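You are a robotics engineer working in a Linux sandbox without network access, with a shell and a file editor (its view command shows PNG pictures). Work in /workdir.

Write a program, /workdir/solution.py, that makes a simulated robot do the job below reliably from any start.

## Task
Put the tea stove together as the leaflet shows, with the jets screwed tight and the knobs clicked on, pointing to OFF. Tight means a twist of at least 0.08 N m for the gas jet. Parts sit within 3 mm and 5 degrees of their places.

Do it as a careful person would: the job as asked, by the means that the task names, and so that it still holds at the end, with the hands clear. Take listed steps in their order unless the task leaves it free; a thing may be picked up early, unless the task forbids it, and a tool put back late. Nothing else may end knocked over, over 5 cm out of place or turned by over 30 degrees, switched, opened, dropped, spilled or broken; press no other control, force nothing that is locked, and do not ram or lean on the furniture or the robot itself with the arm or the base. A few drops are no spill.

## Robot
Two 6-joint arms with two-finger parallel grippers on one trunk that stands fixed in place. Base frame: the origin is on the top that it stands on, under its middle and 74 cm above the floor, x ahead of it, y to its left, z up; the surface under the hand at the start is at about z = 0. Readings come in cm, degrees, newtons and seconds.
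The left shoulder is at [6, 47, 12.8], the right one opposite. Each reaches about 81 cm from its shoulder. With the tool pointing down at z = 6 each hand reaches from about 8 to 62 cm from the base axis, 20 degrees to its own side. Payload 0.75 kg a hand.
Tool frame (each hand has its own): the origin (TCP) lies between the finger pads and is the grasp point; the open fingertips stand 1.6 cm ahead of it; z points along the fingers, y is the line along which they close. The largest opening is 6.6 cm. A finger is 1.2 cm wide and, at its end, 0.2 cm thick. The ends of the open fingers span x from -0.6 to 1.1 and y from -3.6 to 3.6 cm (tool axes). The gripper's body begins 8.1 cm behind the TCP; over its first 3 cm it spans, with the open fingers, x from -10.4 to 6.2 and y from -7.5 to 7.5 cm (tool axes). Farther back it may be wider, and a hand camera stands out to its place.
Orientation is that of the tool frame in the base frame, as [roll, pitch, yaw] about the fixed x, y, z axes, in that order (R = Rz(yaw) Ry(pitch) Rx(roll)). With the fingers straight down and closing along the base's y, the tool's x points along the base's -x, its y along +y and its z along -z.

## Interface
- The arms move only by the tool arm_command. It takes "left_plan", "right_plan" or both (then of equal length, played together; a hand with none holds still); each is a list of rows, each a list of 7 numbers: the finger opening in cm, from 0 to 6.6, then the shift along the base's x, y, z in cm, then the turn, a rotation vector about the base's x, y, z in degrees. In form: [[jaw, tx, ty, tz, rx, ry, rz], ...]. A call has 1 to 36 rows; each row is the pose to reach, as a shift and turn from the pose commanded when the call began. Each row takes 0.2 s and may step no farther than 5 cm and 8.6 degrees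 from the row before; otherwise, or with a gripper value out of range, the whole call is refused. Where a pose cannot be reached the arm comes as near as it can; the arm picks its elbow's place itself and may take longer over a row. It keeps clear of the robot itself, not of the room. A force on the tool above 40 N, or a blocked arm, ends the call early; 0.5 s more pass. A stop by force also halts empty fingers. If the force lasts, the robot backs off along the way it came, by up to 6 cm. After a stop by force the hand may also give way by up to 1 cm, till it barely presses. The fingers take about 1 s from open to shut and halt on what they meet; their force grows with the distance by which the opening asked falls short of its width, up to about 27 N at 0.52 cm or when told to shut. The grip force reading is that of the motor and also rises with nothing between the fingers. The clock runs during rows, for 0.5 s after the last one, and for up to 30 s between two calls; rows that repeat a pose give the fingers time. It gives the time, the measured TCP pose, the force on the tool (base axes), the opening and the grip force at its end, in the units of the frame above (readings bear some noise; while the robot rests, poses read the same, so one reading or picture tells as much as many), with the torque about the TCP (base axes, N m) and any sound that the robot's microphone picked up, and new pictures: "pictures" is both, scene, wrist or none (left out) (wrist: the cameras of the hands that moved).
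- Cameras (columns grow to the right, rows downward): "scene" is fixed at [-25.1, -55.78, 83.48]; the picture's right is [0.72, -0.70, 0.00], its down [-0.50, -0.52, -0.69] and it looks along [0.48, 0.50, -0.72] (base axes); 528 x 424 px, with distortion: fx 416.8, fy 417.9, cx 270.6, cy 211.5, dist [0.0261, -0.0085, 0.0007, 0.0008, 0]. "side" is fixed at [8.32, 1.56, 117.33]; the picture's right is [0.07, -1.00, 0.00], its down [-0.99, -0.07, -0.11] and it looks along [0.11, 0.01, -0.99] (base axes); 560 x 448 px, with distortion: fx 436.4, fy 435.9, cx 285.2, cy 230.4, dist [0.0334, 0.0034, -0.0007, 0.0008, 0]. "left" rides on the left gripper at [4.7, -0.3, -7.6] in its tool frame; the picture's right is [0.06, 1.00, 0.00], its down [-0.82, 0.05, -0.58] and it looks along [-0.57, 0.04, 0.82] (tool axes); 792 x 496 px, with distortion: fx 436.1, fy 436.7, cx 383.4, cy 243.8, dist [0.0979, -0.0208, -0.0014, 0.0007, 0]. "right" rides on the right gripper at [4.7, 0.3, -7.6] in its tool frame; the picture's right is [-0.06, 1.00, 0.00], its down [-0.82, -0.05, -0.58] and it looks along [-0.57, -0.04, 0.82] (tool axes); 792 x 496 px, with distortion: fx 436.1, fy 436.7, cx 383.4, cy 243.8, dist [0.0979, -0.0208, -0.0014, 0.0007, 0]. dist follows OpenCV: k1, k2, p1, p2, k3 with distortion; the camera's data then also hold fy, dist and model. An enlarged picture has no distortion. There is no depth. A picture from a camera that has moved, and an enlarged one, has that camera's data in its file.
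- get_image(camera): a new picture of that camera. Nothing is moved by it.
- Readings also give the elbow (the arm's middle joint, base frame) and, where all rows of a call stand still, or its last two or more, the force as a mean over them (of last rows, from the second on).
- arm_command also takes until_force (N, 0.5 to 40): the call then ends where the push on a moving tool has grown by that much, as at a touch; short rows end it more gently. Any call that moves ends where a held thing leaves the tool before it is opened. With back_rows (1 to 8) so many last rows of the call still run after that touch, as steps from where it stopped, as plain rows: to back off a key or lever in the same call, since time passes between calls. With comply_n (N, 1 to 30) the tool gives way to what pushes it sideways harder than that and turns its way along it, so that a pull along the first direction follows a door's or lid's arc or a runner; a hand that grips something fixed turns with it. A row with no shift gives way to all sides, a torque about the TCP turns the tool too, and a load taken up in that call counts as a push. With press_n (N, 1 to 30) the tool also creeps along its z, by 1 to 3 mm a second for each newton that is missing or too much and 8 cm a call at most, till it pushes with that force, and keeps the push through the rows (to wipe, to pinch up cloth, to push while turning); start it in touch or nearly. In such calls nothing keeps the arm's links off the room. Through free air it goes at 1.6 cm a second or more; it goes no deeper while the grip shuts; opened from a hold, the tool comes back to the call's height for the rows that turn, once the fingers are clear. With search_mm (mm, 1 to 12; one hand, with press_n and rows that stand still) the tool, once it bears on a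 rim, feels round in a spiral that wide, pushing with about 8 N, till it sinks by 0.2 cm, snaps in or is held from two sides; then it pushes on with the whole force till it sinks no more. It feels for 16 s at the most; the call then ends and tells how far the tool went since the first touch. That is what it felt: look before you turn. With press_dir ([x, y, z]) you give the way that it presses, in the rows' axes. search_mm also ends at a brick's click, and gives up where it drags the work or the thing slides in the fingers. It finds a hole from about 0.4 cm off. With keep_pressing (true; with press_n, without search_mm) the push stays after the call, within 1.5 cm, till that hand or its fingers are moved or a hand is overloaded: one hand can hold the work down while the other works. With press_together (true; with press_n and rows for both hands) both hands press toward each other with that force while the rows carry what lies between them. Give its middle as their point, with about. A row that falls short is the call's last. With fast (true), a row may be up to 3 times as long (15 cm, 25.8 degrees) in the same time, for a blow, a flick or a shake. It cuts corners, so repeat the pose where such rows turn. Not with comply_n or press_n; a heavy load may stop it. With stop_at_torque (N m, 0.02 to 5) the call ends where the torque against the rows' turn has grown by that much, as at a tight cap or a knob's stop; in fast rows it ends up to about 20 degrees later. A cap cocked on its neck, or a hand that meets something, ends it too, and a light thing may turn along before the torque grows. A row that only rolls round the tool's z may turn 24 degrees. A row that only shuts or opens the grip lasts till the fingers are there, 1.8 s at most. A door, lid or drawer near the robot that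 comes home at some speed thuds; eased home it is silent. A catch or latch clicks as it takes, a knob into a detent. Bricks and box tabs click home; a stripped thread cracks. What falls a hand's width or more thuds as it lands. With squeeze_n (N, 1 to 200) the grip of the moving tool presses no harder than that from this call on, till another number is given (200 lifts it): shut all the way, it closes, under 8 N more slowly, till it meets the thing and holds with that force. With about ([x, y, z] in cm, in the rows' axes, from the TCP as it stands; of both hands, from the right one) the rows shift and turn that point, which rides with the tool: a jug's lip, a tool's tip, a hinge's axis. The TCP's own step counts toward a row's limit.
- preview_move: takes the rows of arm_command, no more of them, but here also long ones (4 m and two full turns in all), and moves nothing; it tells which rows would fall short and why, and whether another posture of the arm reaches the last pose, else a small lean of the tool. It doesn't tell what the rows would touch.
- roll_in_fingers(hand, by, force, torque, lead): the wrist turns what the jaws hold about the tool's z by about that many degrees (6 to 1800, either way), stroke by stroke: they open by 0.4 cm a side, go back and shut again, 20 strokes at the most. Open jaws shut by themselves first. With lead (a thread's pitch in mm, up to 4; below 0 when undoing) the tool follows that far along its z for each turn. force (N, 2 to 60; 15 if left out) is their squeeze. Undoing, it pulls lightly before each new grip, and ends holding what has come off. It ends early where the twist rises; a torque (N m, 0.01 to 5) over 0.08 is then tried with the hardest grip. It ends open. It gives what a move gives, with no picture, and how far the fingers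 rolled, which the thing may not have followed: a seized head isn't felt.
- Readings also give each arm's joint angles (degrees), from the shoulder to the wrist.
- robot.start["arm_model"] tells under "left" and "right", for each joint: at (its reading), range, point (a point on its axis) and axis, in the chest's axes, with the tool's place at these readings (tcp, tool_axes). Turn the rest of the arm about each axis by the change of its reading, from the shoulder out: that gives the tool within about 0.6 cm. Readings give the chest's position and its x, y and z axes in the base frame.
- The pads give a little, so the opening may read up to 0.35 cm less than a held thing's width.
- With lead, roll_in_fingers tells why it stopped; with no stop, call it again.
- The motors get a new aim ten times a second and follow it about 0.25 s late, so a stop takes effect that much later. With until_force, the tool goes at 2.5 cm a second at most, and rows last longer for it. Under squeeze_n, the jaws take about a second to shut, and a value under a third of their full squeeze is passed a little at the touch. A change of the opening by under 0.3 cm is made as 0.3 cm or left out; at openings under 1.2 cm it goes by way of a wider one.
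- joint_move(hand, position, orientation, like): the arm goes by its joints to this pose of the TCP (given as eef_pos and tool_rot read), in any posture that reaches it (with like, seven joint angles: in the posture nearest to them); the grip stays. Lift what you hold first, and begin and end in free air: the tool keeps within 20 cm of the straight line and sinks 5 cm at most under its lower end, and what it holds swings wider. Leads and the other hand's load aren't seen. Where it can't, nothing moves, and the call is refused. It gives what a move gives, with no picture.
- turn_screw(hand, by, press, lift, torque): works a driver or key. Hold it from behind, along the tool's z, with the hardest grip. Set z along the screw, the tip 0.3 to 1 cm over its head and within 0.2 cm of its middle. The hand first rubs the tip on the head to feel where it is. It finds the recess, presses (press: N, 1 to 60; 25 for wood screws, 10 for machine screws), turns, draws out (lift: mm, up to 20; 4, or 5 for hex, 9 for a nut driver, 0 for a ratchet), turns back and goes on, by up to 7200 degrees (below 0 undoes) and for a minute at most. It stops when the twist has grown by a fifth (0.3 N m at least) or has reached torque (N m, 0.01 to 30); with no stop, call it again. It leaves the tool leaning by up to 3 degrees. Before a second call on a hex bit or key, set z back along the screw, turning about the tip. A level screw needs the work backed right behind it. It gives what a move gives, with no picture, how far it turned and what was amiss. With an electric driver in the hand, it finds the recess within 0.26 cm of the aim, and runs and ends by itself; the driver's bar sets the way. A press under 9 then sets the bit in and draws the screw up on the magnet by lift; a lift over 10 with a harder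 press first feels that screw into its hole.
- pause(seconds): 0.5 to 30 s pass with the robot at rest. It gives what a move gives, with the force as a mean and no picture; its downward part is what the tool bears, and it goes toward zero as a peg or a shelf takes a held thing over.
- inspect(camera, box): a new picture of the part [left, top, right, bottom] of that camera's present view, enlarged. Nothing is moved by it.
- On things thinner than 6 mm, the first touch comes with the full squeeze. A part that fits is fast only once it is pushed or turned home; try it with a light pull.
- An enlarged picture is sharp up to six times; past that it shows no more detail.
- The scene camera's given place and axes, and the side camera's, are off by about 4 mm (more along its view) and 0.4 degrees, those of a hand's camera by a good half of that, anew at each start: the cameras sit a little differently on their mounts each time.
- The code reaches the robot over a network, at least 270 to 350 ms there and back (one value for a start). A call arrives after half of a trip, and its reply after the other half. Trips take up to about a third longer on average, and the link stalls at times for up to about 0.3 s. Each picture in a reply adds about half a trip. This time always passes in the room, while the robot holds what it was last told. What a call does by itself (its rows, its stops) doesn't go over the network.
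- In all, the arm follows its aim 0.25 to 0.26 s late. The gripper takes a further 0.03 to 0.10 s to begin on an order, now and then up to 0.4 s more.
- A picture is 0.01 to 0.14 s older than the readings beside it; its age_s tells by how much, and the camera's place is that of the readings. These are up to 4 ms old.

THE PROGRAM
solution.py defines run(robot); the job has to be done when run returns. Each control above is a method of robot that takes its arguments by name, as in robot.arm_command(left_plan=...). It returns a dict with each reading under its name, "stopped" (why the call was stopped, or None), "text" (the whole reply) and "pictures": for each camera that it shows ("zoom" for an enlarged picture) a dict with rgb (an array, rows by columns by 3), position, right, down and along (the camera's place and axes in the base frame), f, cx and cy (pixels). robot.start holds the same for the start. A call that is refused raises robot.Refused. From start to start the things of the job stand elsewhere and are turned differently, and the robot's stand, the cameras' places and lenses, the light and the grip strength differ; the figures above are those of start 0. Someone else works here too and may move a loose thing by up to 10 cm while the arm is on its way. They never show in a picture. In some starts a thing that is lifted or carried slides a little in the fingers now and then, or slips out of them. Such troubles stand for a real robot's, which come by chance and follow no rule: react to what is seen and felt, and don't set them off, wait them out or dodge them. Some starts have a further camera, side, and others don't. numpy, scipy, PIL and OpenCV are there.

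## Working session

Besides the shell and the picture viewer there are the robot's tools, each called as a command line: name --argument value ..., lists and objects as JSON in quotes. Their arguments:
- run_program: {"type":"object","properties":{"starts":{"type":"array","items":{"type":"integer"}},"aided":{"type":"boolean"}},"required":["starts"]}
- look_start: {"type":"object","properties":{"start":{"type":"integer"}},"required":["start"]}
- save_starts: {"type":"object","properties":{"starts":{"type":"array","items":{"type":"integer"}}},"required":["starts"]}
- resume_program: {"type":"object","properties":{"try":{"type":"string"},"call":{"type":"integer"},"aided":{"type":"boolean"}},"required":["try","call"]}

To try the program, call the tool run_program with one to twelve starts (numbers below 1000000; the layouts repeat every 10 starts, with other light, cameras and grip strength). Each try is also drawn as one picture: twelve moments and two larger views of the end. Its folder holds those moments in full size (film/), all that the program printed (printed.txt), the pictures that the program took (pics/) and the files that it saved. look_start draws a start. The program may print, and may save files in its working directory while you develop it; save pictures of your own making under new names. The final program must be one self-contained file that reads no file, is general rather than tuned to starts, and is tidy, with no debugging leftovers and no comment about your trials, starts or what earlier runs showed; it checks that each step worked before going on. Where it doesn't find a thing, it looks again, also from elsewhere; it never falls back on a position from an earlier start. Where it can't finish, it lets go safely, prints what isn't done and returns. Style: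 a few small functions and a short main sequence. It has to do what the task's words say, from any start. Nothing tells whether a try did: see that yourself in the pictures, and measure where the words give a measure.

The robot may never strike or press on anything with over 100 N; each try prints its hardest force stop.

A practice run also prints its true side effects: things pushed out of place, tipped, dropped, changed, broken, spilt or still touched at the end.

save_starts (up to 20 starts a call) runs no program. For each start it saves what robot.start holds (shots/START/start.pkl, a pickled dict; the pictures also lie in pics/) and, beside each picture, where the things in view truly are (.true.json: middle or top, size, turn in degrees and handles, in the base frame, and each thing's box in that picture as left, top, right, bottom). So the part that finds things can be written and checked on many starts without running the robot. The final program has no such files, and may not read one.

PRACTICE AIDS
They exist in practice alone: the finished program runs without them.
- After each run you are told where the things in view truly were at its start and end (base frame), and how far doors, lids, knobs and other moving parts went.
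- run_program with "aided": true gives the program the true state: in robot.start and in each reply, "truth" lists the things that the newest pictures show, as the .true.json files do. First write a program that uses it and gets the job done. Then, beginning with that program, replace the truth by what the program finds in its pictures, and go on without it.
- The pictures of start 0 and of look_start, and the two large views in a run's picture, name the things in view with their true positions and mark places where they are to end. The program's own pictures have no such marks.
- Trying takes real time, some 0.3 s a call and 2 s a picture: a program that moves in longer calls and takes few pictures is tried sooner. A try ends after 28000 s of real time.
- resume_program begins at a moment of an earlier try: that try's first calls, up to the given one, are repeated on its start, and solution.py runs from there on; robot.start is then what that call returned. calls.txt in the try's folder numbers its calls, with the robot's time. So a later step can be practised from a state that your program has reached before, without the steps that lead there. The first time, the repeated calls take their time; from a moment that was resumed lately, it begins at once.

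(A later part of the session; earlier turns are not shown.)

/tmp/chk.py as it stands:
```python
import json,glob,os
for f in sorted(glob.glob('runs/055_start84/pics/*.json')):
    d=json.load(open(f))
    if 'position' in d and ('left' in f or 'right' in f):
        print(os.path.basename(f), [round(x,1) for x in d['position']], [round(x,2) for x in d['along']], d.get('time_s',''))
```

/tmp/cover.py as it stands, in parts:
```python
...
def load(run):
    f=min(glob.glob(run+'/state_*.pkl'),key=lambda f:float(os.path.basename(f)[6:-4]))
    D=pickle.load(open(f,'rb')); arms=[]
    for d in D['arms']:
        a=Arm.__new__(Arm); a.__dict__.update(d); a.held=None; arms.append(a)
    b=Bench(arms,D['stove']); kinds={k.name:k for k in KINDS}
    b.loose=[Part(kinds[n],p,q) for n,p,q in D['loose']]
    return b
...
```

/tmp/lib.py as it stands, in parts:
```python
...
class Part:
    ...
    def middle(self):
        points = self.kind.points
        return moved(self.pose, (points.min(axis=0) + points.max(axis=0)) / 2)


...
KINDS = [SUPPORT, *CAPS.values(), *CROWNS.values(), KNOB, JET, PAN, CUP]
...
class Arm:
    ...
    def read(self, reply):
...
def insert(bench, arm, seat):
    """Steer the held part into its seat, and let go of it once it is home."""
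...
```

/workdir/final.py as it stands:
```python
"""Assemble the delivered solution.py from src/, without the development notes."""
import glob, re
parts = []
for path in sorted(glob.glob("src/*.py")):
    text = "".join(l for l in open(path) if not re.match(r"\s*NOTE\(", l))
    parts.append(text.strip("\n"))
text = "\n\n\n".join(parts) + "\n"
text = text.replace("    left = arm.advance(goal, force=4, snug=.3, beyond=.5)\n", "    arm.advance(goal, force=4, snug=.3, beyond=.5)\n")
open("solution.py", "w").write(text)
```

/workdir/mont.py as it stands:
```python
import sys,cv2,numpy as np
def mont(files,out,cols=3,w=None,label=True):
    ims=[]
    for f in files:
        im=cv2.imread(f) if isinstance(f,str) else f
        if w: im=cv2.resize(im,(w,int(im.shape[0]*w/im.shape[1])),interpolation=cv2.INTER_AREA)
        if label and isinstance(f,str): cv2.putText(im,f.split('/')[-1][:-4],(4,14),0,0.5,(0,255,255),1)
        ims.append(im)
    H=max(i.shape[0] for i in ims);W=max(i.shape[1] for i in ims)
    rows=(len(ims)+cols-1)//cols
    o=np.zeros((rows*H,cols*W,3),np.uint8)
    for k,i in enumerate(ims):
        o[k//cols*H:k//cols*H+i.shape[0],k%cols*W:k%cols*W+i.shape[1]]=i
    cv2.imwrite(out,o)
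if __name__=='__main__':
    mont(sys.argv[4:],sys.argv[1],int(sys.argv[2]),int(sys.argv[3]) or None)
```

run_program --starts '[84,70,72,73]' --aided false

```text
start 84: the program ran to its end; ended at 538 s after 250 calls; force stops 0; side effects: none; picture: runs/056_start84/film.png
truly, at the start (base frame, cm): pan support middle [40.1, 27.5, 3.3], turned -163.0 degrees; mixer cup middle [12.6, 19.4, 1.5], turned -110.0 degrees; large flame crown middle [18.6, -31.0, 1.0], turned 174.0 degrees; large burner cap middle [42.0, 43.6, 0.9], turned -11.0 degrees; pan support middle [41.2, -28.8, 3.3], turned -82.0 degrees; mixer cup middle [38.4, -46.5, 1.5], turned 124.0 degrees; small flame crown middle [29.0, 50.7, 1.0], turned -166.0 degrees; small burner cap middle [20.0, -16.8, 0.9], turned 31.0 degrees; spill pan middle [15.7, 1.0, 1.3], turned -171.0 degrees; gas jet middle [17.3, 13.2, 0.8], turned 3.0 degrees; gas knob middle [8.7, -14.8, 1.3], turned 177.0 degrees; gas jet middle [26.9, -34.3, 0.8], turned -91.0 degrees; gas knob middle [12.7, -22.8, 1.3], turned -39.0 degrees
truly, at the end (base frame, cm): pan support middle [40.1, 27.5, 3.3], turned -163.0 degrees; mixer cup middle [12.6, 19.4, 1.5], turned -110.0 degrees; large flame crown middle [18.6, -31.0, 1.0], turned 174.0 degrees; large burner cap middle [42.0, 43.6, 0.9], turned -11.0 degrees; pan support middle [41.2, -28.8, 3.3], turned -82.0 degrees; mixer cup middle [38.4, -46.5, 1.5], turned 124.0 degrees; small flame crown middle [29.0, 50.7, 1.0], turned -166.0 degrees; small burner cap middle [20.0, -16.8, 0.9], turned 31.0 degrees; spill pan middle [15.7, 1.0, 1.3], turned -171.0 degrees; gas jet middle [17.3, 13.2, 0.8], turned 3.0 degrees; gas knob middle [8.7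, -14.8, 1.3], turned 177.0 degrees; gas jet middle [26.9, -34.3, 0.8], turned -91.0 degrees; gas knob middle [12.7, -22.8, 1.3], turned -39.0 degrees
ALL DONE []
real 467s, cpu 79s, sim 538s, calls 266

start 70: the program ran to its end; ended at 328 s after 155 calls; force stops 0; side effects: none; picture: runs/056_start70/film.png
truly, at the start (base frame, cm): pan support middle [35.1, 32.7, 3.3], turned -142.0 degrees; mixer cup middle [9.7, 23.4, 1.5], turned 100.0 degrees; large flame crown middle [6.3, -32.3, 1.0], turned 170.0 degrees; large burner cap middle [22.5, 50.7, 0.9], turned 11.0 degrees; pan support middle [47.0, -26.6, 3.3], turned 16.0 degrees; mixer cup middle [26.1, -33.1, 1.5], turned 5.0 degrees; small flame crown middle [8.3, 12.4, 1.0], turned -176.0 degrees; small burner cap middle [24.5, -24.2, 0.9], turned -174.0 degrees; spill pan middle [14.3, -3.7, 1.3], turned -106.0 degrees; gas jet middle [15.0, 6.9, 0.8], turned 169.0 degrees; gas knob middle [28.8, 19.2, 1.3], turned 160.0 degrees; gas jet middle [33.1, -32.5, 0.8], turned -31.0 degrees; gas knob middle [10.7, -15.4, 1.3], turned -150.0 degrees
truly, at the end (base frame, cm): pan support middle [35.1, 32.7, 3.3], turned -142.0 degrees; mixer cup middle [9.7, 23.4, 1.5], turned 100.0 degrees; large flame crown middle [6.3, -32.3, 1.0], turned 170.0 degrees; large burner cap middle [22.5, 50.7, 0.9], turned 11.0 degrees; pan support middle [47.0, -26.6, 3.3], turned 16.0 degrees; mixer cup middle [26.1, -33.1, 1.5], turned 5.0 degrees; small flame crown middle [8.3, 12.4, 1.0], turned -176.0 degrees; small burner cap middle [24.5, -24.2, 0.9], turned -174.0 degrees; spill pan middle [14.3, -3.7, 1.3], turned -106.0 degrees; gas jet middle [15.0, 6.9, 0.8], turned 169.0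 degrees; gas knob middle [28.8, 19.2, 1.3], turned 160.0 degrees; gas jet middle [33.1, -32.5, 0.8], turned -31.0 degrees; gas knob middle [10.7, -15.4, 1.3], turned -150.0 degrees
ALL DONE []
real 280s, cpu 43s, sim 328s, calls 171

start 72: the program ran to its end; ended at 343 s after 150 calls; force stops 0; side effects: none; picture: runs/056_start72/film.png
truly, at the start (base frame, cm): pan support middle [45.1, 21.3, 3.3], turned 126.0 degrees; mixer cup middle [21.1, 17.9, 1.5], turned -56.0 degrees; large flame crown middle [31.5, -50.8, 1.0], turned -22.0 degrees; large burner cap middle [43.3, 41.5, 0.9], turned -96.0 degrees; pan support middle [49.0, -37.7, 3.3], turned -50.0 degrees; mixer cup middle [42.0, -55.6, 1.5], turned 39.0 degrees; small flame crown middle [33.4, 38.4, 1.0], turned -17.0 degrees; small burner cap middle [32.1, -29.3, 0.9], turned 55.0 degrees; spill pan middle [18.5, -25.2, 1.3], turned 41.0 degrees; gas jet middle [25.1, 7.0, 0.8], turned 107.0 degrees; gas knob middle [26.8, -6.0, 1.3], turned -132.0 degrees; gas jet middle [16.2, -3.9, 0.8], turned 16.0 degrees; gas knob middle [24.1, -13.9, 1.3], turned 66.0 degrees
truly, at the end (base frame, cm): pan support middle [45.1, 21.3, 3.3], turned 126.0 degrees; mixer cup middle [21.1, 17.9, 1.5], turned -56.0 degrees; large flame crown middle [31.5, -50.8, 1.0], turned -22.0 degrees; large burner cap middle [43.3, 41.5, 0.9], turned -96.0 degrees; pan support middle [49.0, -37.7, 3.3], turned -50.0 degrees; mixer cup middle [42.0, -55.6, 1.5], turned 39.0 degrees; small flame crown middle [33.4, 38.4, 1.0], turned -17.0 degrees; small burner cap middle [32.1, -29.3, 0.9], turned 55.0 degrees; spill pan middle [18.5, -25.2, 1.3], turned 41.0 degrees; gas jet middle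 [25.1, 7.0, 0.8], turned 107.0 degrees; gas knob middle [26.8, -6.0, 1.3], turned -132.0 degrees; gas jet middle [16.2, -3.9, 0.8], turned 16.0 degrees; gas knob middle [24.1, -13.9, 1.3], turned 66.0 degrees
ALL DONE []
real 289s, cpu 45s, sim 343s, calls 166

start 73: the program ran to its end; ended at 549 s after 252 calls; force stops 0; side effects: none; picture: runs/056_start73/film.png
truly, at the start (base frame, cm): pan support middle [45.4, 23.5, 3.3], turned 144.0 degrees; mixer cup middle [34.3, 39.3, 1.5], turned -64.0 degrees; large flame crown middle [17.4, -29.8, 1.0], turned 76.0 degrees; large burner cap middle [23.6, 6.2, 0.9], turned 91.0 degrees; pan support middle [52.8, -35.9, 3.3], turned -175.0 degrees; mixer cup middle [32.8, -31.8, 1.5], turned -91.0 degrees; small flame crown middle [21.5, 31.3, 1.0], turned 81.0 degrees; small burner cap middle [24.0, -46.1, 0.9], turned -157.0 degrees; spill pan middle [17.2, -9.6, 1.3], turned 93.0 degrees; gas jet middle [19.4, 18.0, 0.8], turned 147.0 degrees; gas knob middle [59.6, 2.8, 1.3], turned 53.0 degrees; gas jet middle [27.1, -14.2, 0.8], turned 94.0 degrees; gas knob middle [20.2, -19.8, 1.3], turned 19.0 degrees; leaflet middle [74.8, -14.0, 13.3], turned -85.0 degrees
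truly, at the end (base frame, cm): pan support middle [45.4, 23.5, 3.3], turned 144.0 degrees; mixer cup middle [34.3, 39.3, 1.5], turned -64.0 degrees; large flame crown middle [17.4, -29.8, 1.0], turned 76.0 degrees; large burner cap middle [23.6, 6.2, 0.9], turned 91.0 degrees; pan support middle [52.8, -35.9, 3.3], turned -175.0 degrees; mixer cup middle [32.8, -31.8, 1.5], turned -91.0 degrees; small flame crown middle [21.5, 31.3, 1.0], turned 81.0 degrees; small burner cap middle [24.0, -46.1, 0.9], turned -157.0 degrees; spill pan middle [17.2, -9.6, 1.3], turned 93.0 degrees; gas jet middle [19.4, 18.0, 0.8], turned 147.0 degrees; gas knob middle [59.6, 2.8, 1.3], turned 53.0 degrees; gas jet middle [27.1, -14.2, 0.8], turned 94.0 degrees; gas knob middle [20.2, -19.8, 1.3], turned 19.0 degrees
ALL DONE []
real 469s, cpu 79s, sim 549s, calls 268
```

```bash
cd /workdir && cat > /tmp/map.py <<'EOF'
import sys,glob,pickle,re
sys.path.insert(0,'/workdir/dev')
from lib import *
kinds={k.name:k for k in KINDS}
for run in sorted(glob.glob('runs/056_start*')):
    D=pickle.load(open(glob.glob(run+'/state_*.pkl')[0],'rb'))
    print(run,len(D['loose']),'parts;',len(re.findall(' seen ',open(run+'/notes.txt').read())),'views;','; '.join('%s %.1f,%.1f q%.2f'%(n,*Part(kinds[n],p).middle[:2],q) for n,p,q in sorted(D['loose'],key=lambda t:t[0])))
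EOF
python3 /tmp/map.py; python3 final.py && python3 -c "import solution" && diff solution_final_v1.py solution.py; cp solution.py solution_final_v2.py
```

```text
runs/056_start70 13 parts; 22 views; gas jet 15.2,6.8 q1.00; gas jet 33.4,-32.4 q1.00; gas knob 29.1,19.2 q0.76; gas knob 10.9,-15.7 q0.98; large burner cap 22.7,51.0 q0.92; large flame crown 6.5,-32.0 q1.00; mixer cup 9.9,23.4 q0.95; mixer cup 26.4,-33.0 q0.98; pan support 35.3,32.9 q0.88; pan support 47.2,-26.5 q0.90; small burner cap 24.7,-24.0 q1.00; small flame crown 8.6,12.8 q0.98; spill pan 14.4,-3.9 q0.93
runs/056_start72 13 parts; 22 views; gas jet 16.2,-4.1 q1.00; gas jet 25.1,6.9 q1.00; gas knob 24.1,-14.2 q0.95; gas knob 26.8,-6.3 q0.78; large burner cap 43.3,41.1 q1.00; large flame crown 31.3,-51.1 q1.00; mixer cup 21.1,17.5 q0.85; mixer cup 41.9,-55.9 q0.89; pan support 45.1,20.9 q0.86; pan support 48.9,-38.1 q0.97; small burner cap 32.1,-29.7 q1.00; small flame crown 33.4,38.0 q0.91; spill pan 18.9,-25.1 q0.74
runs/056_start73 13 parts; 44 views; gas jet 19.1,17.6 q1.00; gas jet 26.8,-14.4 q0.94; gas knob 59.4,2.3 q1.00; gas knob 20.0,-20.1 q1.00; large burner cap 23.4,5.9 q1.00; large flame crown 17.1,-30.1 q0.89; mixer cup 33.9,38.8 q0.94; mixer cup 32.5,-32.3 q0.92; pan support 45.0,23.0 q0.91; pan support 52.5,-36.3 q0.96; small burner cap 23.7,-46.5 q1.00; small flame crown 21.2,31.0 q0.92; spill pan 17.1,-10.3 q0.86
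runs/056_start84 13 parts; 44 views; gas jet 17.6,13.7 q1.00; gas jet 26.9,-33.7 q0.94; gas knob 12.7,-22.2 q1.00; gas knob 8.8,-14.1 q1.00; large burner cap 42.0,44.1 q1.00; large flame crown 18.7,-30.5 q0.91; mixer cup 12.6,19.9 q0.98; mixer cup 38.4,-45.9 q0.87; pan support 40.0,27.9 q0.84; pan support 41.2,-28.2 q0.97; small burner cap 20.2,-16.1 q1.00; small flame crown 28.9,51.1 q0.98; spill pan 15.9,1.5 q0.87
1079,1080c1079,1080
< def survey(bench, distance, offset=0):
<     """Look all over the table; an offset gives other views."""
---
> def survey(bench, distance, ahead=0, outward=0):
>     """Look all over the table; views that are shifted ahead or outward show what the fingers hid."""
1084c1084
<             bench.note(look_at(bench, arm, np.array([x + offset, (y - offset) * arm.side, 0.]), distance))
---
>             bench.note(look_at(bench, arm, np.array([x + ahead, (y + outward) * arm.side, 0.]), distance))
1113c1113
<     surveys = [(27, 0), (40, -3), (32, 3)]
---
>     surveys = [(27, 0, 0), (40, -3, 3), (32, 3, -3)]
1408,1410c1408,1410
<     survey(bench, 34)
<     if lacking(bench.loose):
<         survey(bench, 29, 2)
---
>     for views in ((34, 0, 0), (36, 0, -7), (29, 2, -2), (40, -3, 3)):
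>         if lacking(bench.loose):  # a part that is not known is an obstacle too
>             survey(bench, *views)
```

run_program --starts '[90,91,92,93,94,95,96,97,98,99]' --aided false

```text
start 90: the program ran to its end; ended at 2082 s after 1203 calls; force stops 0; side effects: none; picture: runs/057_start90/film.png
truly, at the start (base frame, cm): pan support middle [35.1, 32.7, 3.3], turned -142.0 degrees; mixer cup middle [9.7, 23.4, 1.5], turned 100.0 degrees; large flame crown middle [6.3, -32.3, 1.0], turned 170.0 degrees; large burner cap middle [22.5, 50.7, 0.9], turned 11.0 degrees; pan support middle [47.0, -26.6, 3.3], turned 16.0 degrees; mixer cup middle [26.1, -33.1, 1.5], turned 5.0 degrees; small flame crown middle [8.3, 12.4, 1.0], turned -176.0 degrees; small burner cap middle [24.5, -24.2, 0.9], turned -174.0 degrees; spill pan middle [14.3, -3.7, 1.3], turned -106.0 degrees; gas jet middle [15.0, 6.9, 0.8], turned 169.0 degrees; gas knob middle [28.8, 19.2, 1.3], turned 160.0 degrees; gas jet middle [33.1, -32.5, 0.8], turned -31.0 degrees; gas knob middle [10.7, -15.4, 1.3], turned -150.0 degrees
truly, at the end (base frame, cm): pan support middle [37.0, 8.4, 8.3], turned -180.0 degrees; mixer cup middle [36.9, 8.5, 7.0], turned 119.0 degrees; large flame crown middle [36.9, 8.5, 8.7], turned 60.0 degrees; large burner cap middle [36.9, 8.5, 9.9], turned 170.0 degrees; pan support middle [36.9, -8.5, 8.3], turned 0.0 degrees; mixer cup middle [37.0, -8.5, 7.0], turned 8.0 degrees; small flame crown middle [37.0, -8.5, 8.7], turned 159.0 degrees; small burner cap middle [36.9, -8.5, 10.6], turned -71.0 degrees; spill pan middle [27.7, 0.1, 1.6], turned -90.0 degrees; gas jet middle [36.9, 8.5, 6.7], turned 32.0 degrees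; gas knob middle [26.9, 14.0, 6.4], turned -91.0 degrees; gas jet middle [36.9, -8.5, 6.7], turned -47.0 degrees; gas knob middle [26.9, -14.0, 6.4], turned -90.0 degrees
Trying again, as the right arm stopped: stopped in row 1 (right hand): the held thing left the tool; the commanded pose is now the measured one.
Trying again, as the right arm stopped: stopped in row 5 (right hand): the held thing left the tool; the commanded pose is now the measured one.
The stove is put together.

start 91: the program ran to its end; ended at 2038 s after 1233 calls; force stops 0; side effects: none; picture: runs/057_start91/film.png
truly, at the start (base frame, cm): pan support middle [49.2, 31.7, 3.3], turned 128.0 degrees; mixer cup middle [20.2, 30.1, 1.5], turned 53.0 degrees; large flame crown middle [16.6, -31.2, 1.0], turned 156.0 degrees; large burner cap middle [53.6, 46.7, 0.9], turned -110.0 degrees; pan support middle [36.7, -29.4, 3.3], turned 100.0 degrees; mixer cup middle [34.6, -46.8, 1.5], turned -84.0 degrees; small flame crown middle [42.9, 52.3, 1.0], turned 62.0 degrees; small burner cap middle [20.3, -44.0, 0.9], turned 3.0 degrees; spill pan middle [19.0, -0.4, 1.3], turned -79.0 degrees; gas jet middle [23.7, 13.5, 0.8], turned -168.0 degrees; gas knob middle [33.2, 30.1, 1.3], turned -54.0 degrees; gas jet middle [54.4, -15.6, 0.8], turned -73.0 degrees; gas knob middle [19.7, -14.6, 1.3], turned -42.0 degrees
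truly, at the end (base frame, cm): pan support middle [41.9, 13.4, 8.3], turned 90.0 degrees; mixer cup middle [41.9, 13.5, 7.0], turned 45.0 degrees; large flame crown middle [41.8, 13.5, 8.7], turned -166.0 degrees; large burner cap middle [41.8, 13.5, 9.9], turned -172.0 degrees; pan support middle [41.9, -3.5, 8.3], turned 91.0 degrees; mixer cup middle [41.9, -3.5, 7.0], turned -45.0 degrees; small flame crown middle [41.9, -3.5, 8.7], turned -10.0 degrees; small burner cap middle [41.9, -3.6, 9.9], turned -9.0 degrees; spill pan middle [32.7, 4.9, 1.6], turned -90.0 degrees; gas jet middle [41.9, 13.5, 6.7], turned -120.0 degrees; gas knob middle [31.9, 19.0, 6.4], turned -90.0 degrees; gas jet middle [41.9, -3.5, 6.7], turned -17.0 degrees; gas knob middle [31.9, -9.0, 6.4], turned -90.0 degrees
The stove is put together.

start 92: the program ran to its end; ended at 2015 s after 1196 calls; force stops 0; side effects: none; picture: runs/057_start92/film.png
truly, at the start (base frame, cm): pan support middle [45.1, 21.3, 3.3], turned 126.0 degrees; mixer cup middle [21.1, 17.9, 1.5], turned -56.0 degrees; large flame crown middle [31.5, -50.8, 1.0], turned -22.0 degrees; large burner cap middle [43.3, 41.5, 0.9], turned -96.0 degrees; pan support middle [49.0, -37.7, 3.3], turned -50.0 degrees; mixer cup middle [42.0, -55.6, 1.5], turned 39.0 degrees; small flame crown middle [33.4, 38.4, 1.0], turned -17.0 degrees; small burner cap middle [32.1, -29.4, 0.9], turned 55.0 degrees; spill pan middle [18.5, -25.2, 1.3], turned 41.0 degrees; gas jet middle [25.1, 7.0, 0.8], turned 106.0 degrees; gas knob middle [26.8, -6.0, 1.3], turned -132.0 degrees; gas jet middle [16.2, -3.9, 0.8], turned 16.0 degrees; gas knob middle [24.1, -13.9, 1.3], turned 66.0 degrees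; leaflet middle [70.8, -8.9, 13.3], turned -88.0 degrees
truly, at the end (base frame, cm): pan support middle [41.8, 3.5, 8.3], turned 90.0 degrees; mixer cup middle [41.9, 3.5, 7.0], turned -38.0 degrees; large flame crown middle [41.9, 3.5, 8.7], turned 52.0 degrees; large burner cap middle [41.9, 3.5, 9.9], turned -130.0 degrees; pan support middle [42.0, -13.4, 8.3], turned 0.0 degrees; mixer cup middle [42.0, -13.4, 7.0], turned 90.0 degrees; small flame crown middle [42.0, -13.4, 8.7], turned -92.0 degrees; small burner cap middle [42.0, -13.4, 9.9], turned 23.0 degrees; spill pan middle [32.7, -4.9, 1.6], turned -90.0 degrees; gas jet middle [41.9, 3.5, 6.7], turned -2.0 degrees; gas knob middle [31.9, -19.0, 6.4], turned -89.0 degrees; gas jet middle [41.9, -13.5, 6.7], turned 97.0 degrees; gas knob middle [31.9, 9.0, 6.4], turned -91.0 degrees
Trying again, as the gas jet is not where it was.
The stove is put together.

start 93: the program ran to its end; ended at 1897 s after 1117 calls; force stops 0; side effects: none; picture: runs/057_start93/film.png
truly, at the start (base frame, cm): pan support middle [45.4, 23.5, 3.3], turned 144.0 degrees; mixer cup middle [34.3, 39.3, 1.5], turned -64.0 degrees; large flame crown middle [17.4, -29.8, 1.0], turned 76.0 degrees; large burner cap middle [23.6, 6.2, 0.9], turned 91.0 degrees; pan support middle [52.8, -35.9, 3.3], turned -175.0 degrees; mixer cup middle [32.8, -31.8, 1.5], turned -91.0 degrees; small flame crown middle [21.5, 31.3, 1.0], turned 81.0 degrees; small burner cap middle [24.0, -46.1, 0.9], turned -157.0 degrees; spill pan middle [17.2, -9.6, 1.3], turned 93.0 degrees; gas jet middle [19.4, 18.0, 0.8], turned 147.0 degrees; gas knob middle [59.6, 2.8, 1.3], turned 53.0 degrees; gas jet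 middle [27.1, -14.2, 0.8], turned 94.0 degrees; gas knob middle [20.2, -19.8, 1.3], turned 19.0 degrees
truly, at the end (base frame, cm): pan support middle [41.9, 3.5, 8.3], turned 90.0 degrees; mixer cup middle [41.9, 3.5, 7.0], turned -84.0 degrees; large flame crown middle [41.9, 3.4, 8.7], turned -41.0 degrees; large burner cap middle [41.9, 3.4, 9.9], turned 74.0 degrees; pan support middle [41.9, -13.5, 8.3], turned -180.0 degrees; mixer cup middle [42.0, -13.5, 7.0], turned -35.0 degrees; small flame crown middle [42.0, -13.6, 8.7], turned 23.0 degrees; small burner cap middle [41.9, -13.6, 9.9], turned 9.0 degrees; spill pan middle [32.7, -4.9, 1.6], turned -90.0 degrees; gas jet middle [41.9, 3.5, 6.7], turned -145.0 degrees; gas knob middle [31.9, 9.0, 6.4], turned -91.0 degrees; gas jet middle [41.9, -13.5, 6.7], turned 129.0 degrees; gas knob middle [31.9, -19.0, 6.4], turned -90.0 degrees
Trying again, as the mixer cup is not where it was.
The stove is put together.

start 94: the program ran to its end; ended at 1863 s after 1093 calls; force stops 0; side effects: none; picture: runs/057_start94/film.png
truly, at the start (base frame, cm): pan support middle [40.1, 27.5, 3.3], turned -163.0 degrees; mixer cup middle [12.6, 19.4, 1.5], turned -110.0 degrees; large flame crown middle [18.6, -31.0, 1.0], turned 174.0 degrees; large burner cap middle [42.0, 43.6, 0.9], turned -11.0 degrees; pan support middle [41.2, -28.8, 3.3], turned -82.0 degrees; mixer cup middle [38.4, -46.5, 1.5], turned 124.0 degrees; small flame crown middle [29.0, 50.7, 1.0], turned -166.0 degrees; small burner cap middle [20.0, -16.8, 0.9], turned 31.0 degrees; spill pan middle [15.7, 1.0, 1.3], turned -171.0 degrees; gas jet middle [17.3, 13.2, 0.8], turned 3.0 degrees; gas knob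 middle [8.7, -14.8, 1.3], turned 177.0 degrees; gas jet middle [26.9, -34.3, 0.8], turned -91.0 degrees; gas knob middle [12.7, -22.8, 1.3], turned -39.0 degrees
truly, at the end (base frame, cm): pan support middle [37.0, 8.5, 8.3], turned -180.0 degrees; mixer cup middle [36.9, 8.5, 7.0], turned -74.0 degrees; large flame crown middle [36.9, 8.5, 8.7], turned -64.0 degrees; large burner cap middle [36.9, 8.5, 9.9], turned -11.0 degrees; pan support middle [37.0, -8.5, 8.3], turned -90.0 degrees; mixer cup middle [36.9, -8.6, 7.0], turned 173.0 degrees; small flame crown middle [36.9, -8.5, 8.7], turned 44.0 degrees; small burner cap middle [36.8, -8.5, 9.9], turned 57.0 degrees; spill pan middle [27.7, 0.0, 1.6], turned -90.0 degrees; gas jet middle [36.9, 8.5, 6.7], turned 38.0 degrees; gas knob middle [26.9, 14.0, 6.4], turned -92.0 degrees; gas jet middle [36.9, -8.5, 6.7], turned 156.0 degrees; gas knob middle [26.9, -14.0, 6.4], turned -89.0 degrees
Trying again, as the right arm stopped: stopped in row 1 (right hand): the held thing left the tool; the commanded pose is now the measured one.
The stove is put together.

start 95: the program ran to its end; ended at 1983 s after 1226 calls; force stops 0; side effects: none; picture: runs/057_start95/film.png
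truly, at the start (base frame, cm): pan support middle [52.3, 23.4, 3.3], turned 178.0 degrees; mixer cup middle [39.5, 17.8, 1.5], turned 23.0 degrees; large flame crown middle [8.6, -31.7, 1.0], turned -132.0 degrees; large burner cap middle [20.4, 13.1, 0.9], turned -160.0 degrees; pan support middle [46.5, -39.6, 3.3], turned 143.0 degrees; mixer cup middle [33.5, -54.9, 1.5], turned 110.0 degrees; small flame crown middle [31.0, 30.1, 1.0], turned 108.0 degrees; small burner cap middle [22.8, -35.6, 0.9], turned 102.0 degrees; spill pan middle [10.0, -14.3, 1.3], turned 23.0 degrees; gas jet middle [22.5, 3.3, 0.8], turned -49.0 degrees; gas knob middle [24.9, -12.3, 1.3], turned -85.0 degrees; gas jet middle [28.3, -40.7, 0.8], turned -2.0 degrees; gas knob middle [31.6, -30.1, 1.3], turned 118.0 degrees; leaflet middle [70.0, -18.3, 13.3], turned -95.0 degrees
truly, at the end (base frame, cm): pan support middle [41.9, -1.5, 8.3], turned 180.0 degrees; mixer cup middle [41.9, -1.5, 7.0], turned 21.0 degrees; large flame crown middle [41.9, -1.5, 8.7], turned -119.0 degrees; large burner cap middle [42.0, -1.5, 9.9], turned -159.0 degrees; pan support middle [41.9, -18.6, 8.3], turned -180.0 degrees; mixer cup middle [41.9, -18.5, 7.0], turned 169.0 degrees; small flame crown middle [41.9, -18.5, 8.7], turned 45.0 degrees; small burner cap middle [41.9, -18.5, 9.9], turned 117.0 degrees; spill pan middle [32.7, -9.9, 1.6], turned -90.0 degrees; gas jet middle [41.9, -1.5, 6.7], turned 12.0 degrees; gas knob middle [31.9, 4.0, 6.4], turned -91.0 degrees; gas jet middle [41.9, -18.5, 6.7], turned 68.0 degrees; gas knob middle [31.9, -24.0, 6.4], turned -90.0 degrees
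The stove is put together.

start 96: the program ran to its end; ended at 2128 s after 1288 calls; force stops 0; side effects: none; picture: runs/057_start96/film.png
truly, at the start (base frame, cm): pan support middle [42.4, 42.5, 3.3], turned 100.0 degrees; mixer cup middle [17.1, 29.3, 1.5], turned 160.0 degrees; large flame crown middle [9.4, -29.4, 1.0], turned 59.0 degrees; large burner cap middle [20.6, 50.5, 0.9], turned -154.0 degrees; pan support middle [33.7, -17.2, 3.3], turned 22.0 degrees; mixer cup middle [10.5, -4.4, 1.5], turned 165.0 degrees; small flame crown middle [40.1, 58.7, 1.0], turned 92.0 degrees; small burner cap middle [44.8, -32.9, 0.9], turned 62.0 degrees; spill pan middle [17.6, 6.7, 1.3], turned 63.0 degrees; gas jet middle [42.5, 31.1, 0.8], turned 158.0 degrees; gas knob middle [48.3, 22.7, 1.3], turned 86.0 degrees; gas jet middle [21.6, -14.6, 0.8], turned -52.0 degrees; gas knob middle [38.7, -43.9, 1.3], turned 3.0 degrees
truly, at the end (base frame, cm): pan support middle [37.0, 18.4, 8.3], turned 90.0 degrees; mixer cup middle [36.9, 18.5, 7.0], turned 140.0 degrees; large flame crown middle [36.9, 18.6, 8.7], turned 142.0 degrees; large burner cap middle [36.9, 18.5, 9.9], turned 38.0 degrees; pan support middle [37.0, 1.5, 8.3], turned 90.0 degrees; mixer cup middle [37.0, 1.4, 7.0], turned 116.0 degrees; small flame crown middle [37.0, 1.5, 8.7], turned 1.0 degrees; small burner cap middle [36.9, 1.5, 9.9], turned 114.0 degrees; spill pan middle [27.7, 9.9, 1.6], turned -90.0 degrees; gas jet middle [36.9, 18.5, 6.7], turned -141.0 degrees; gas knob middle [26.9, 24.0, 6.4], turned -90.0 degrees; gas jet middle [36.9, 1.5, 6.7], turned -144.0 degrees; gas knob middle [26.9, -4.0, 6.4], turned -90.0 degrees
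Trying again, as the large flame crown is not where it was.
Trying again, as the left arm stopped: stopped in row 5 (left hand): the held thing left the tool; the commanded pose is now the measured one.
Trying again, as the right arm stopped: stopped in row 1 (right hand): the held thing left the tool; the commanded pose is now the measured one.
Trying again, as the spill pan is not where it was.
The stove is put together.

start 97: the program ran to its end; ended at 1834 s after 1100 calls; force stops 0; side effects: none; picture: runs/057_start97/film.png
truly, at the start (base frame, cm): pan support middle [47.6, 25.6, 3.3], turned -11.0 degrees; mixer cup middle [26.2, 26.4, 1.5], turned -167.0 degrees; large flame crown middle [21.1, -57.0, 1.0], turned 108.0 degrees; large burner cap middle [32.3, 44.9, 0.9], turned 23.0 degrees; pan support middle [50.8, -39.6, 3.3], turned 56.0 degrees; mixer cup middle [13.7, -29.7, 1.5], turned 126.0 degrees; small flame crown middle [23.3, 34.8, 1.0], turned 72.0 degrees; small burner cap middle [34.3, -40.3, 0.9], turned 27.0 degrees; spill pan middle [20.4, -8.0, 1.3], turned -77.0 degrees; gas jet middle [25.6, 13.2, 0.8], turned -162.0 degrees; gas knob middle [22.8, 6.9, 1.3], turned -43.0 degrees; gas jet middle [16.2, 1.8, 0.8], turned 134.0 degrees; gas knob middle [23.1, -30.8, 1.3], turned 93.0 degrees
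truly, at the end (base frame, cm): pan support middle [41.9, 3.6, 8.3], turned 0.0 degrees; mixer cup middle [41.9, 3.5, 7.0], turned -171.0 degrees; large flame crown middle [41.9, 3.4, 8.7], turned -44.0 degrees; large burner cap middle [41.9, 3.4, 9.9], turned -12.0 degrees; pan support middle [42.0, -13.5, 8.3], turned 90.0 degrees; mixer cup middle [41.9, -13.5, 7.0], turned 131.0 degrees; small flame crown middle [41.8, -13.6, 8.7], turned -18.0 degrees; small burner cap middle [41.9, -13.5, 9.9], turned 73.0 degrees; spill pan middle [32.7, -4.9, 1.6], turned -90.0 degrees; gas jet middle [41.9, 3.5, 6.7], turned 40.0 degrees; gas knob middle [31.9, 9.0, 6.4], turned -90.0 degrees; gas jet middle [41.9, -13.5, 6.7], turned 101.0 degrees; gas knob middle [31.9, -19.0, 6.4], turned -90.0 degrees
The stove is put together.

start 98: the program ran to its end; ended at 2072 s after 1249 calls; force stops 0; side effects: none; picture: runs/057_start98/film.png
truly, at the start (base frame, cm): pan support middle [49.0, 35.8, 3.3], turned 17.0 degrees; mixer cup middle [26.9, 39.4, 1.5], turned 99.0 degrees; large flame crown middle [60.1, -32.9, 1.0], turned -90.0 degrees; large burner cap middle [15.1, 33.5, 0.9], turned 3.0 degrees; pan support middle [40.7, -22.8, 3.3], turned -90.0 degrees; mixer cup middle [18.1, 5.9, 1.5], turned -80.0 degrees; small flame crown middle [19.4, 19.2, 1.0], turned -106.0 degrees; small burner cap middle [42.7, -39.0, 0.9], turned 39.0 degrees; spill pan middle [26.1, -19.6, 1.3], turned 165.0 degrees; gas jet middle [36.7, 42.9, 0.8], turned -160.0 degrees; gas knob middle [24.5, 52.0, 1.3], turned 69.0 degrees; gas jet middle [36.1, -39.5, 0.8], turned -66.0 degrees; gas knob middle [25.9, -35.1, 1.3], turned 154.0 degrees
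truly, at the end (base frame, cm): pan support middle [42.0, 13.5, 8.3], turned 0.0 degrees; mixer cup middle [41.9, 13.5, 7.0], turned 70.0 degrees; large flame crown middle [41.9, 13.5, 8.7], turned 146.0 degrees; large burner cap middle [41.9, 13.6, 9.9], turned 19.0 degrees; pan support middle [41.9, -3.5, 8.3], turned -90.0 degrees; mixer cup middle [41.9, -3.5, 7.0], turned -111.0 degrees; small flame crown middle [41.9, -3.5, 8.7], turned -108.0 degrees; small burner cap middle [41.9, -3.5, 9.9], turned 56.0 degrees; spill pan middle [32.7, 4.9, 1.6], turned -90.0 degrees; gas jet middle [41.9, 13.5, 6.7], turned 71.0 degrees; gas knob middle [31.9, 19.0, 6.4], turned -91.0 degrees; gas jet middle [41.9, -3.5, 6.7], turned -16.0 degrees; gas knob middle [31.9, -9.0, 6.4], turned -90.0 degrees
The stove is put together.

start 99: the program ran to its end; ended at 1911 s after 1100 calls; force stops 0; side effects: none; picture: runs/057_start99/film.png
truly, at the start (base frame, cm): pan support middle [44.5, 30.7, 3.3], turned 18.0 degrees; mixer cup middle [29.1, 39.5, 1.5], turned -51.0 degrees; large flame crown middle [30.5, -54.3, 1.0], turned 144.0 degrees; large burner cap middle [40.3, 45.8, 0.9], turned -97.0 degrees; pan support middle [50.6, -35.4, 3.3], turned 155.0 degrees; mixer cup middle [53.0, -16.7, 1.5], turned -167.0 degrees; small flame crown middle [25.4, 1.9, 1.0], turned 1.0 degrees; small burner cap middle [31.5, -30.3, 0.9], turned -86.0 degrees; spill pan middle [18.7, -31.3, 1.3], turned 100.0 degrees; gas jet middle [25.2, -3.7, 0.8], turned 137.0 degrees; gas knob middle [16.5, 1.2, 1.3], turned -78.0 degrees; gas jet middle [34.2, -36.7, 0.8], turned 5.0 degrees; gas knob middle [21.3, -12.1, 1.3], turned -74.0 degrees
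truly, at the end (base frame, cm): pan support middle [41.9, 3.6, 8.3], turned 0.0 degrees; mixer cup middle [41.9, 3.4, 7.0], turned -80.0 degrees; large flame crown middle [41.9, 3.5, 8.7], turned -74.0 degrees; large burner cap middle [41.9, 3.5, 9.9], turned -127.0 degrees; pan support middle [41.9, -13.4, 8.3], turned 180.0 degrees; mixer cup middle [42.0, -13.5, 7.0], turned 59.0 degrees; small flame crown middle [41.9, -13.5, 8.7], turned 32.0 degrees; small burner cap middle [41.9, -13.6, 9.9], turned -159.0 degrees; spill pan middle [32.7, -4.9, 1.6], turned -90.0 degrees; gas jet middle [41.9, 3.5, 6.7], turned -88.0 degrees; gas knob middle [31.9, 9.0, 6.4], turned -91.0 degrees; gas jet middle [41.9, -13.5, 6.7], turned -56.0 degrees; gas knob middle [31.9, -19.0, 6.4], turned -90.0 degrees
The stove is put together.
```

```bash
cd /workdir && cmp solution.py solution_final_v2.py && echo same; sed 's/055_start84/057_start90/' /tmp/chk.py > /tmp/chk90.py; python3 /tmp/chk90.py | sort -n | awk -F_ '$1>=560' | head -90
```

```text
same
573_left.json [31.4, 12.9, 23.9] [0.46, -0.43, -0.78] 
581_right.json [23.2, -34.7, 25.7] [0.28, 0.2, -0.94] 
585_right.json [22.5, -35.9, 13.4] [0.45, 0.37, -0.81] 
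604_right.json [34.0, -12.1, 20.4] [0.39, 0.41, -0.83] 
607_right.json [33.8, -12.0, 18.8] [0.39, 0.41, -0.82] 
621_right.json [32.1, -14.3, 25.3] [0.35, 0.47, -0.81] 
625_right.json [5.7, -29.5, 26.0] [-0.03, 0.1, -0.99] 
629_right.json [4.9, -30.5, 13.9] [0.0, -0.11, -0.99] 
648_right.json [39.6, -42.8, 14.4] [-0.11, 0.13, -0.99] 
655_right.json [34.3, -42.9, 25.7] [0.31, 0.18, -0.93] 
659_right.json [28.7, -41.6, 10.5] [0.85, 0.12, -0.52] 
675_right.json [33.4, 1.4, 20.5] [0.43, 0.74, -0.51] 
678_right.json [33.3, 1.5, 18.9] [0.44, 0.74, -0.5] 
695_right.json [31.0, -2.6, 25.4] [0.38, 0.68, -0.63] 
703_left.json [6.9, 20.9, 22.4] [0.11, -0.61, -0.78] 
713_right.json [7.1, 5.9, 13.0] [0.13, 0.72, -0.69] 
730_right.json [32.6, -13.4, 21.6] [0.52, 0.51, -0.69] 
733_right.json [32.4, -13.5, 19.6] [0.51, 0.54, -0.67] 
757_right.json [32.3, -14.5, 26.7] [0.36, 0.46, -0.82] 
766_left.json [24.9, 50.7, 24.9] [0.12, 0.16, -0.98] 
771_left.json [28.9, 46.9, 10.4] [-0.69, 0.5, -0.52] 
788_left.json [30.8, 12.3, 20.6] [0.65, -0.61, -0.45] 
791_left.json [30.7, 12.6, 18.6] [0.64, -0.62, -0.45] 
807_left.json [31.3, 12.9, 27.6] [0.46, -0.42, -0.79] 
814_right.json [22.0, -26.8, 24.6] [0.2, 0.28, -0.94] 
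818_right.json [21.8, -28.1, 13.2] [0.32, 0.49, -0.81] 
836_right.json [21.4, -24.4, 24.8] [0.29, 0.06, -0.95] 
841_right.json [26.4, -32.4, 12.8] [0.43, 0.39, -0.81] 
861_right.json [34.8, -13.0, 23.4] [0.27, 0.52, -0.81] 
864_right.json [34.6, -13.0, 22.1] [0.28, 0.52, -0.81] 
890_right.json [32.1, -14.5, 27.9] [0.35, 0.46, -0.82] 
899_left.json [30.6, 33.2, 33.8] [0.4, -0.06, -0.91] 
903_left.json [25.9, 33.2, 16.7] [0.64, -0.04, -0.76] 
920_left.json [29.7, 13.6, 22.5] [0.5, -0.38, -0.77] 
925_left.json [29.6, 13.5, 20.8] [0.51, -0.39, -0.76] 
939_left.json [29.5, 14.8, 31.5] [0.46, -0.41, -0.79] 
947_right.json [36.1, -31.9, 32.3] [0.5, 0.26, -0.82] 
951_right.json [42.4, -34.7, 17.2] [0.31, 0.53, -0.79] 
968_right.json [30.4, -15.3, 23.8] [0.4, 0.4, -0.82] 
971_right.json [30.1, -15.6, 21.7] [0.45, 0.46, -0.77] 
988_right.json [30.2, -16.6, 33.0] [0.34, 0.47, -0.82] 
995_left.json [26.0, 20.2, 23.4] [0.33, -0.24, -0.91] 
1001_left.json [27.5, 17.4, 14.0] [0.16, 0.29, -0.94] 
1017_left.json [28.0, 25.8, 13.7] [0.25, 0.26, -0.93] 
1036_left.json [32.2, 29.6, 13.9] [-0.34, -0.38, -0.86] 
1054_left.json [21.8, 12.6, 19.7] [0.66, 0.02, -0.75] 
1057_left.json [21.9, 12.8, 18.0] [0.64, 0.01, -0.77] 
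1080_left.json [23.7, 13.5, 23.1] [0.43, -0.07, -0.9] 
1087_right.json [9.6, -18.9, 24.4] [0.03, 0.34, -0.94] 
1091_right.json [12.5, -19.8, 14.1] [-0.27, 0.55, -0.79] 
1109_right.json [31.4, -15.0, 20.8] [-0.62, 0.1, -0.78] 
1112_right.json [31.6, -15.0, 18.8] [-0.63, 0.1, -0.77] 
1137_right.json [24.7, -14.8, 25.0] [0.28, 0.1, -0.95] 
1141_right.json [11.5, -5.1, 25.5] [0.26, 0.09, -0.96] 
1145_right.json [8.2, -1.4, 15.2] [0.24, -0.12, -0.96] 
1173_right.json [12.8, -16.5, 13.8] [0.01, 0.36, -0.93] 
1186_right.json [12.7, -21.1, 13.0] [0.04, 0.79, -0.62] 
1203_right.json [6.6, -0.3, 12.5] [0.72, -0.06, -0.69] 
1208_right.json [6.5, -0.1, 10.5] [0.73, -0.06, -0.68] 
1249_right.json [17.4, -3.7, 19.9] [0.46, 0.26, -0.85] 
1258_left.json [29.6, 15.1, 31.4] [0.46, -0.41, -0.79] 
1265_right.json [30.4, -16.7, 32.7] [0.35, 0.46, -0.82] 
```

```bash
cd /workdir && P=runs/057_start90/pics && python3 mont.py /tmp/m90.png 3 528 $P/814_right.png $P/818_right.png $P/836_right.png $P/841_right.png $P/861_right.png $P/864_right.png $P/890_right.png $P/807_left.png $P/1265_right.png
```

```text
(no output)
```

View /tmp/m90.png

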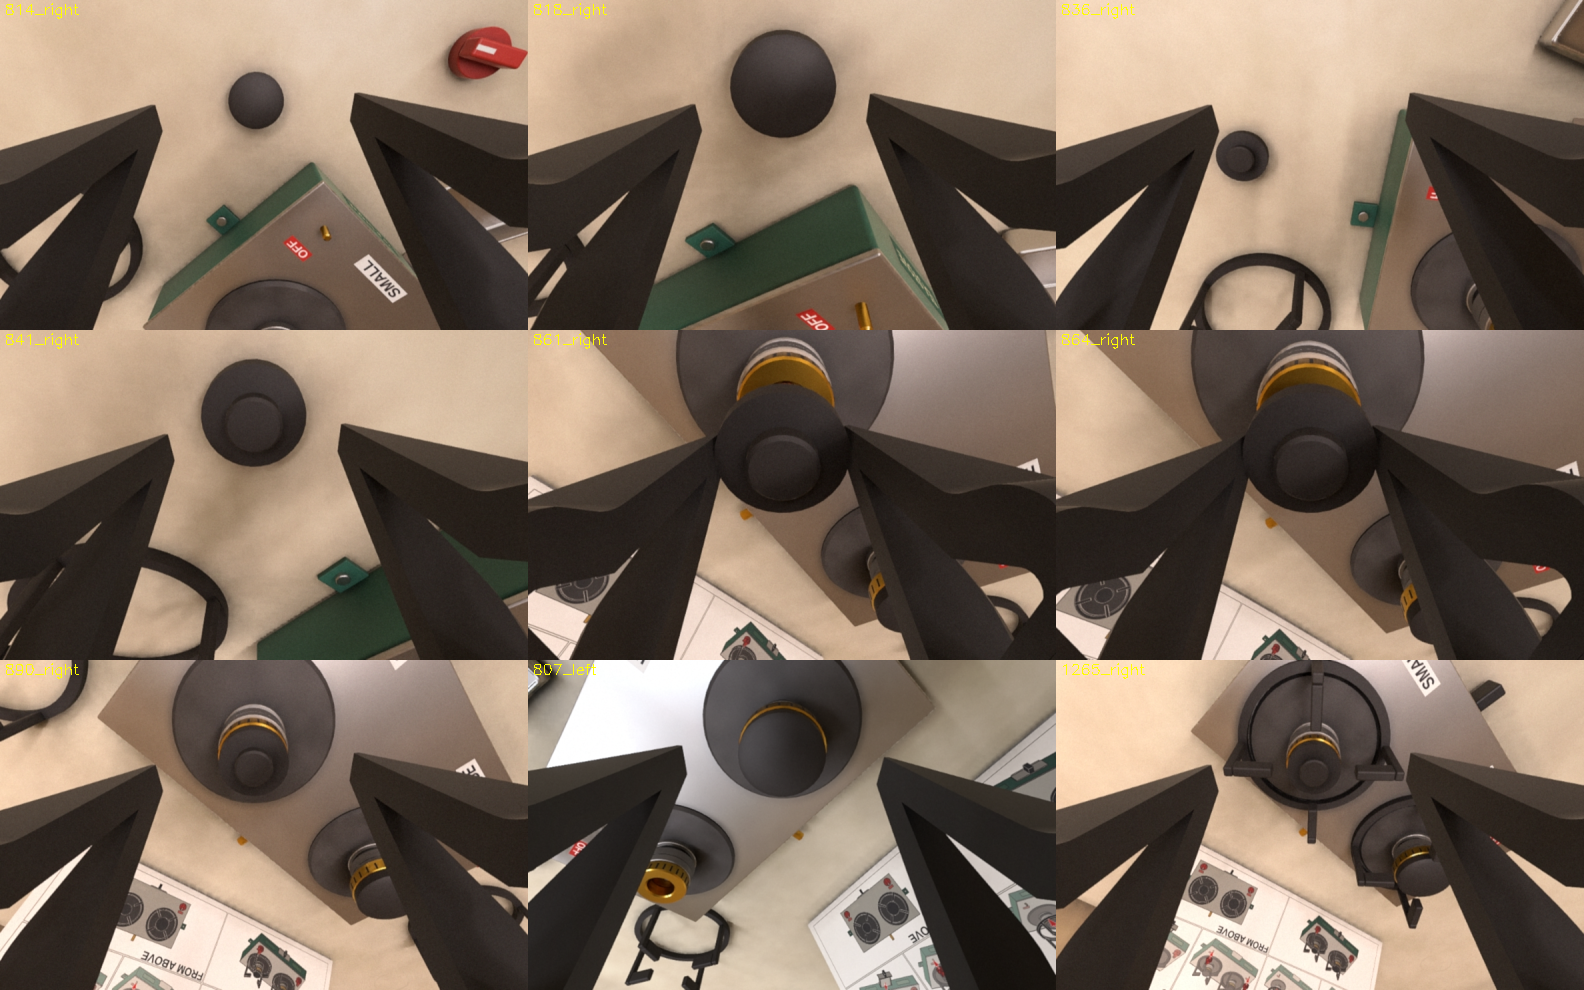

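```bash
cd /workdir && python3 - <<'EOF'
import glob,re
for f in sorted(glob.glob('runs/0[3-5]*_start*/notes.txt')):
    L=open(f).read().split('\n'); last=None
    for i,l in enumerate(L):
        if ' plan ' in l: last=re.search(r'plan (.*?) (left|right)',l).group(1)
        if 'RETRY' in l and 'left the tool' in l:
            nxt=[m for m in L[i:] if ' plan ' in m or 'TROUBLE' in m][:1]
            print(f.split('/')[1],l.split()[0],last,'->',(nxt[0][7:80] if nxt else None))
EOF
grep -n "def " dev/crop.py; ls dev
```

```text
030_start20 650.5 gas jet -> plan gas jet right [ 33.09 -33.25   0.68] [ 26.45  30.53   1.86 -57.53  -
030_start21 411.3 gas jet -> plan gas jet left [17.41 16.6   0.74] [-68.99  32.61   1.92  62.61   0.  
030_start21 663.7 gas jet -> plan gas jet right [ 54.81 -14.51   0.66] [ 33.83  58.05   1.73 161.11   
030_start22 924.5 gas jet -> plan gas jet left [ 14.93 -10.45   0.71] [-81.17  57.86   2.01   1.2   -0
030_start23 973.6 gas jet -> TROUBLE 1 gas jet
030_start24 563.0 gas jet -> plan gas jet right [ 27.48 -33.94   0.68] [ 30.81  25.47   1.95 -32.71   
030_start24 768.8 gas jet -> plan gas jet left [19.33  7.79  0.69] [-71.36  41.69   1.87 -16.73  -0.  
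030_start25 800.1 gas jet -> plan gas jet right [ 18.87 -22.14   0.75] [63.59 29.08  1.53 23.13 -0.01 
030_start26 835.8 gas jet -> TROUBLE 1 gas jet
030_start28 664.5 gas jet -> TROUBLE 1 gas jet
030_start29 894.8 gas jet -> TROUBLE 1 gas jet
034_start20 778.7 gas jet -> TROUBLE 1 gas jet
034_start22 1156.2 gas jet -> TROUBLE 1 gas jet
034_start25 1412.8 gas jet -> plan gas jet left [35.24 14.02  0.67] [-48.46  44.37   1.85  -1.89   0.  
034_start25 1612.6 gas jet -> TROUBLE 0 gas jet
034_start26 488.8 gas jet -> plan gas jet right [ 21.46 -15.79   0.65] [ 63.58  34.88   1.99 -26.51  -
035_start31 1266.5 small flame crown -> plan small flame crown left [43.05 52.2   1.19] [  8.32  37.35   2.8  -75
035_start34 839.6 mixer cup -> plan mixer cup right [ 44.64 -43.05   1.17] [  5.91  38.95   2.56  26.42 
036_start34 838.9 mixer cup -> plan mixer cup right [ 37.53 -49.38   1.51] [ -4.53  31.9    2.79 -24.64 
036_start34 878.5 mixer cup -> plan mixer cup right [ 36.08 -50.95   1.48] [-7.16 30.6   2.76 33.11 -0.0
040_start43 1699.4 pan support -> plan pan support right [ 48.13 -32.01   3.29] [16.67 40.98  6.55 31.89  0
040_start44 859.3 mixer cup -> plan mixer cup left [12.38 18.97  1.52] [-77.13  28.87   2.9   13.65   0.
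043_start47 1638.8 gas jet -> plan gas jet right [41.25 -5.98  5.95] [ 48.9   54.19   7.04 -77.7   -0. 
045_start50 1018.1 large flame crown -> plan large flame crown right [  7.7  -32.08   0.75] [83.04 15.15  1.71 29
045_start50 1197.8 small flame crown -> plan small flame crown right [ 8.27 12.45  1.18] [ 87.29  58.79   2.76 -2
045_start50 1516.9 pan support -> plan pan support left [34.12 33.35  3.47] [-19.69  30.18   6.76 -78.22  -
045_start57 1249.7 large burner cap -> plan large burner cap left [34.   50.4   0.76] [  4.01  28.47   2.27  42.
045_start58 412.9 gas jet -> plan gas jet left [36.59 43.95  0.67] [ -0.57  29.38   1.45 121.35  -0.  
049_start62 1359.0 pan support -> plan pan support left [44.77 22.93  3.3 ] [-28.01  44.17   6.7  -70.19  -
049_start63 652.0 gas jet -> plan gas jet right [ 23.32 -10.09   1.07] [ 65.17  40.8    2.19 101.5    
049_start69 363.3 gas jet -> plan gas jet right [17.85 -0.09  0.77] [ 75.69  47.73   2.08  40.89  -0. 
050_start63 657.3 gas jet -> plan gas jet right [25.84 -8.04  0.77] [63.55 43.8   1.95 82.36  0.   -0.
054_start76 992.2 large flame crown -> plan large flame crown right [ 10.53 -27.05   0.77] [ 76.04  20.73   2.  
054_start76 1803.8 spill pan -> plan spill pan right [13.26  6.28  1.3 ] [ 81.15  48.82   2.53   8.92  -0
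054_start77 677.4 gas jet -> plan gas jet left [13.01 20.03  0.67] [-73.38  29.8    1.45 -18.69   0.  
1:exec(open('lib.py').read()); exec(open('hooks1.py').read().replace("open('notes.txt', 'w')","open('/dev/null','w')").replace('def NOTE(','def NOTE0(')); exec(open('devtools.py').read())
3:def NOTE(*a): pass
a1.pkl
a1.py
a2.pkl
a2.py
a3.pkl
a3.py
a4.py
a5.py
all.py
ba.py
base0.py
cam0.py
cov.py
cov2.py
crop.py
devtools.py
e1.py
e2.py
e3.py
e4.py
e5.py
e6.py
exp.py
f1.py
f2.py
f3.py
f4.py
fit0.py
flip.py
head.py
hooks0.py
hooks1.py
j1.py
j2.py
j3.py
j4.py
j4b.py
j5.py
j5b.py
j6.py
j7.py
j8.py
k1.py
k2.py
k3.py
kin0.py
l4.py
last.py
lib.py
off.py
p1.py
q1.py
q2.py
ready.py
s9.py
show.py
show2.py
slips.py
t1.py
t2.py
t3.py
t4.py
t5.py
t6.py
t7.py
t8.py
t9.py
tq.py
v1.py
x1.py
x2.py
x3.py
x4.py
x5.py
x6.py
```

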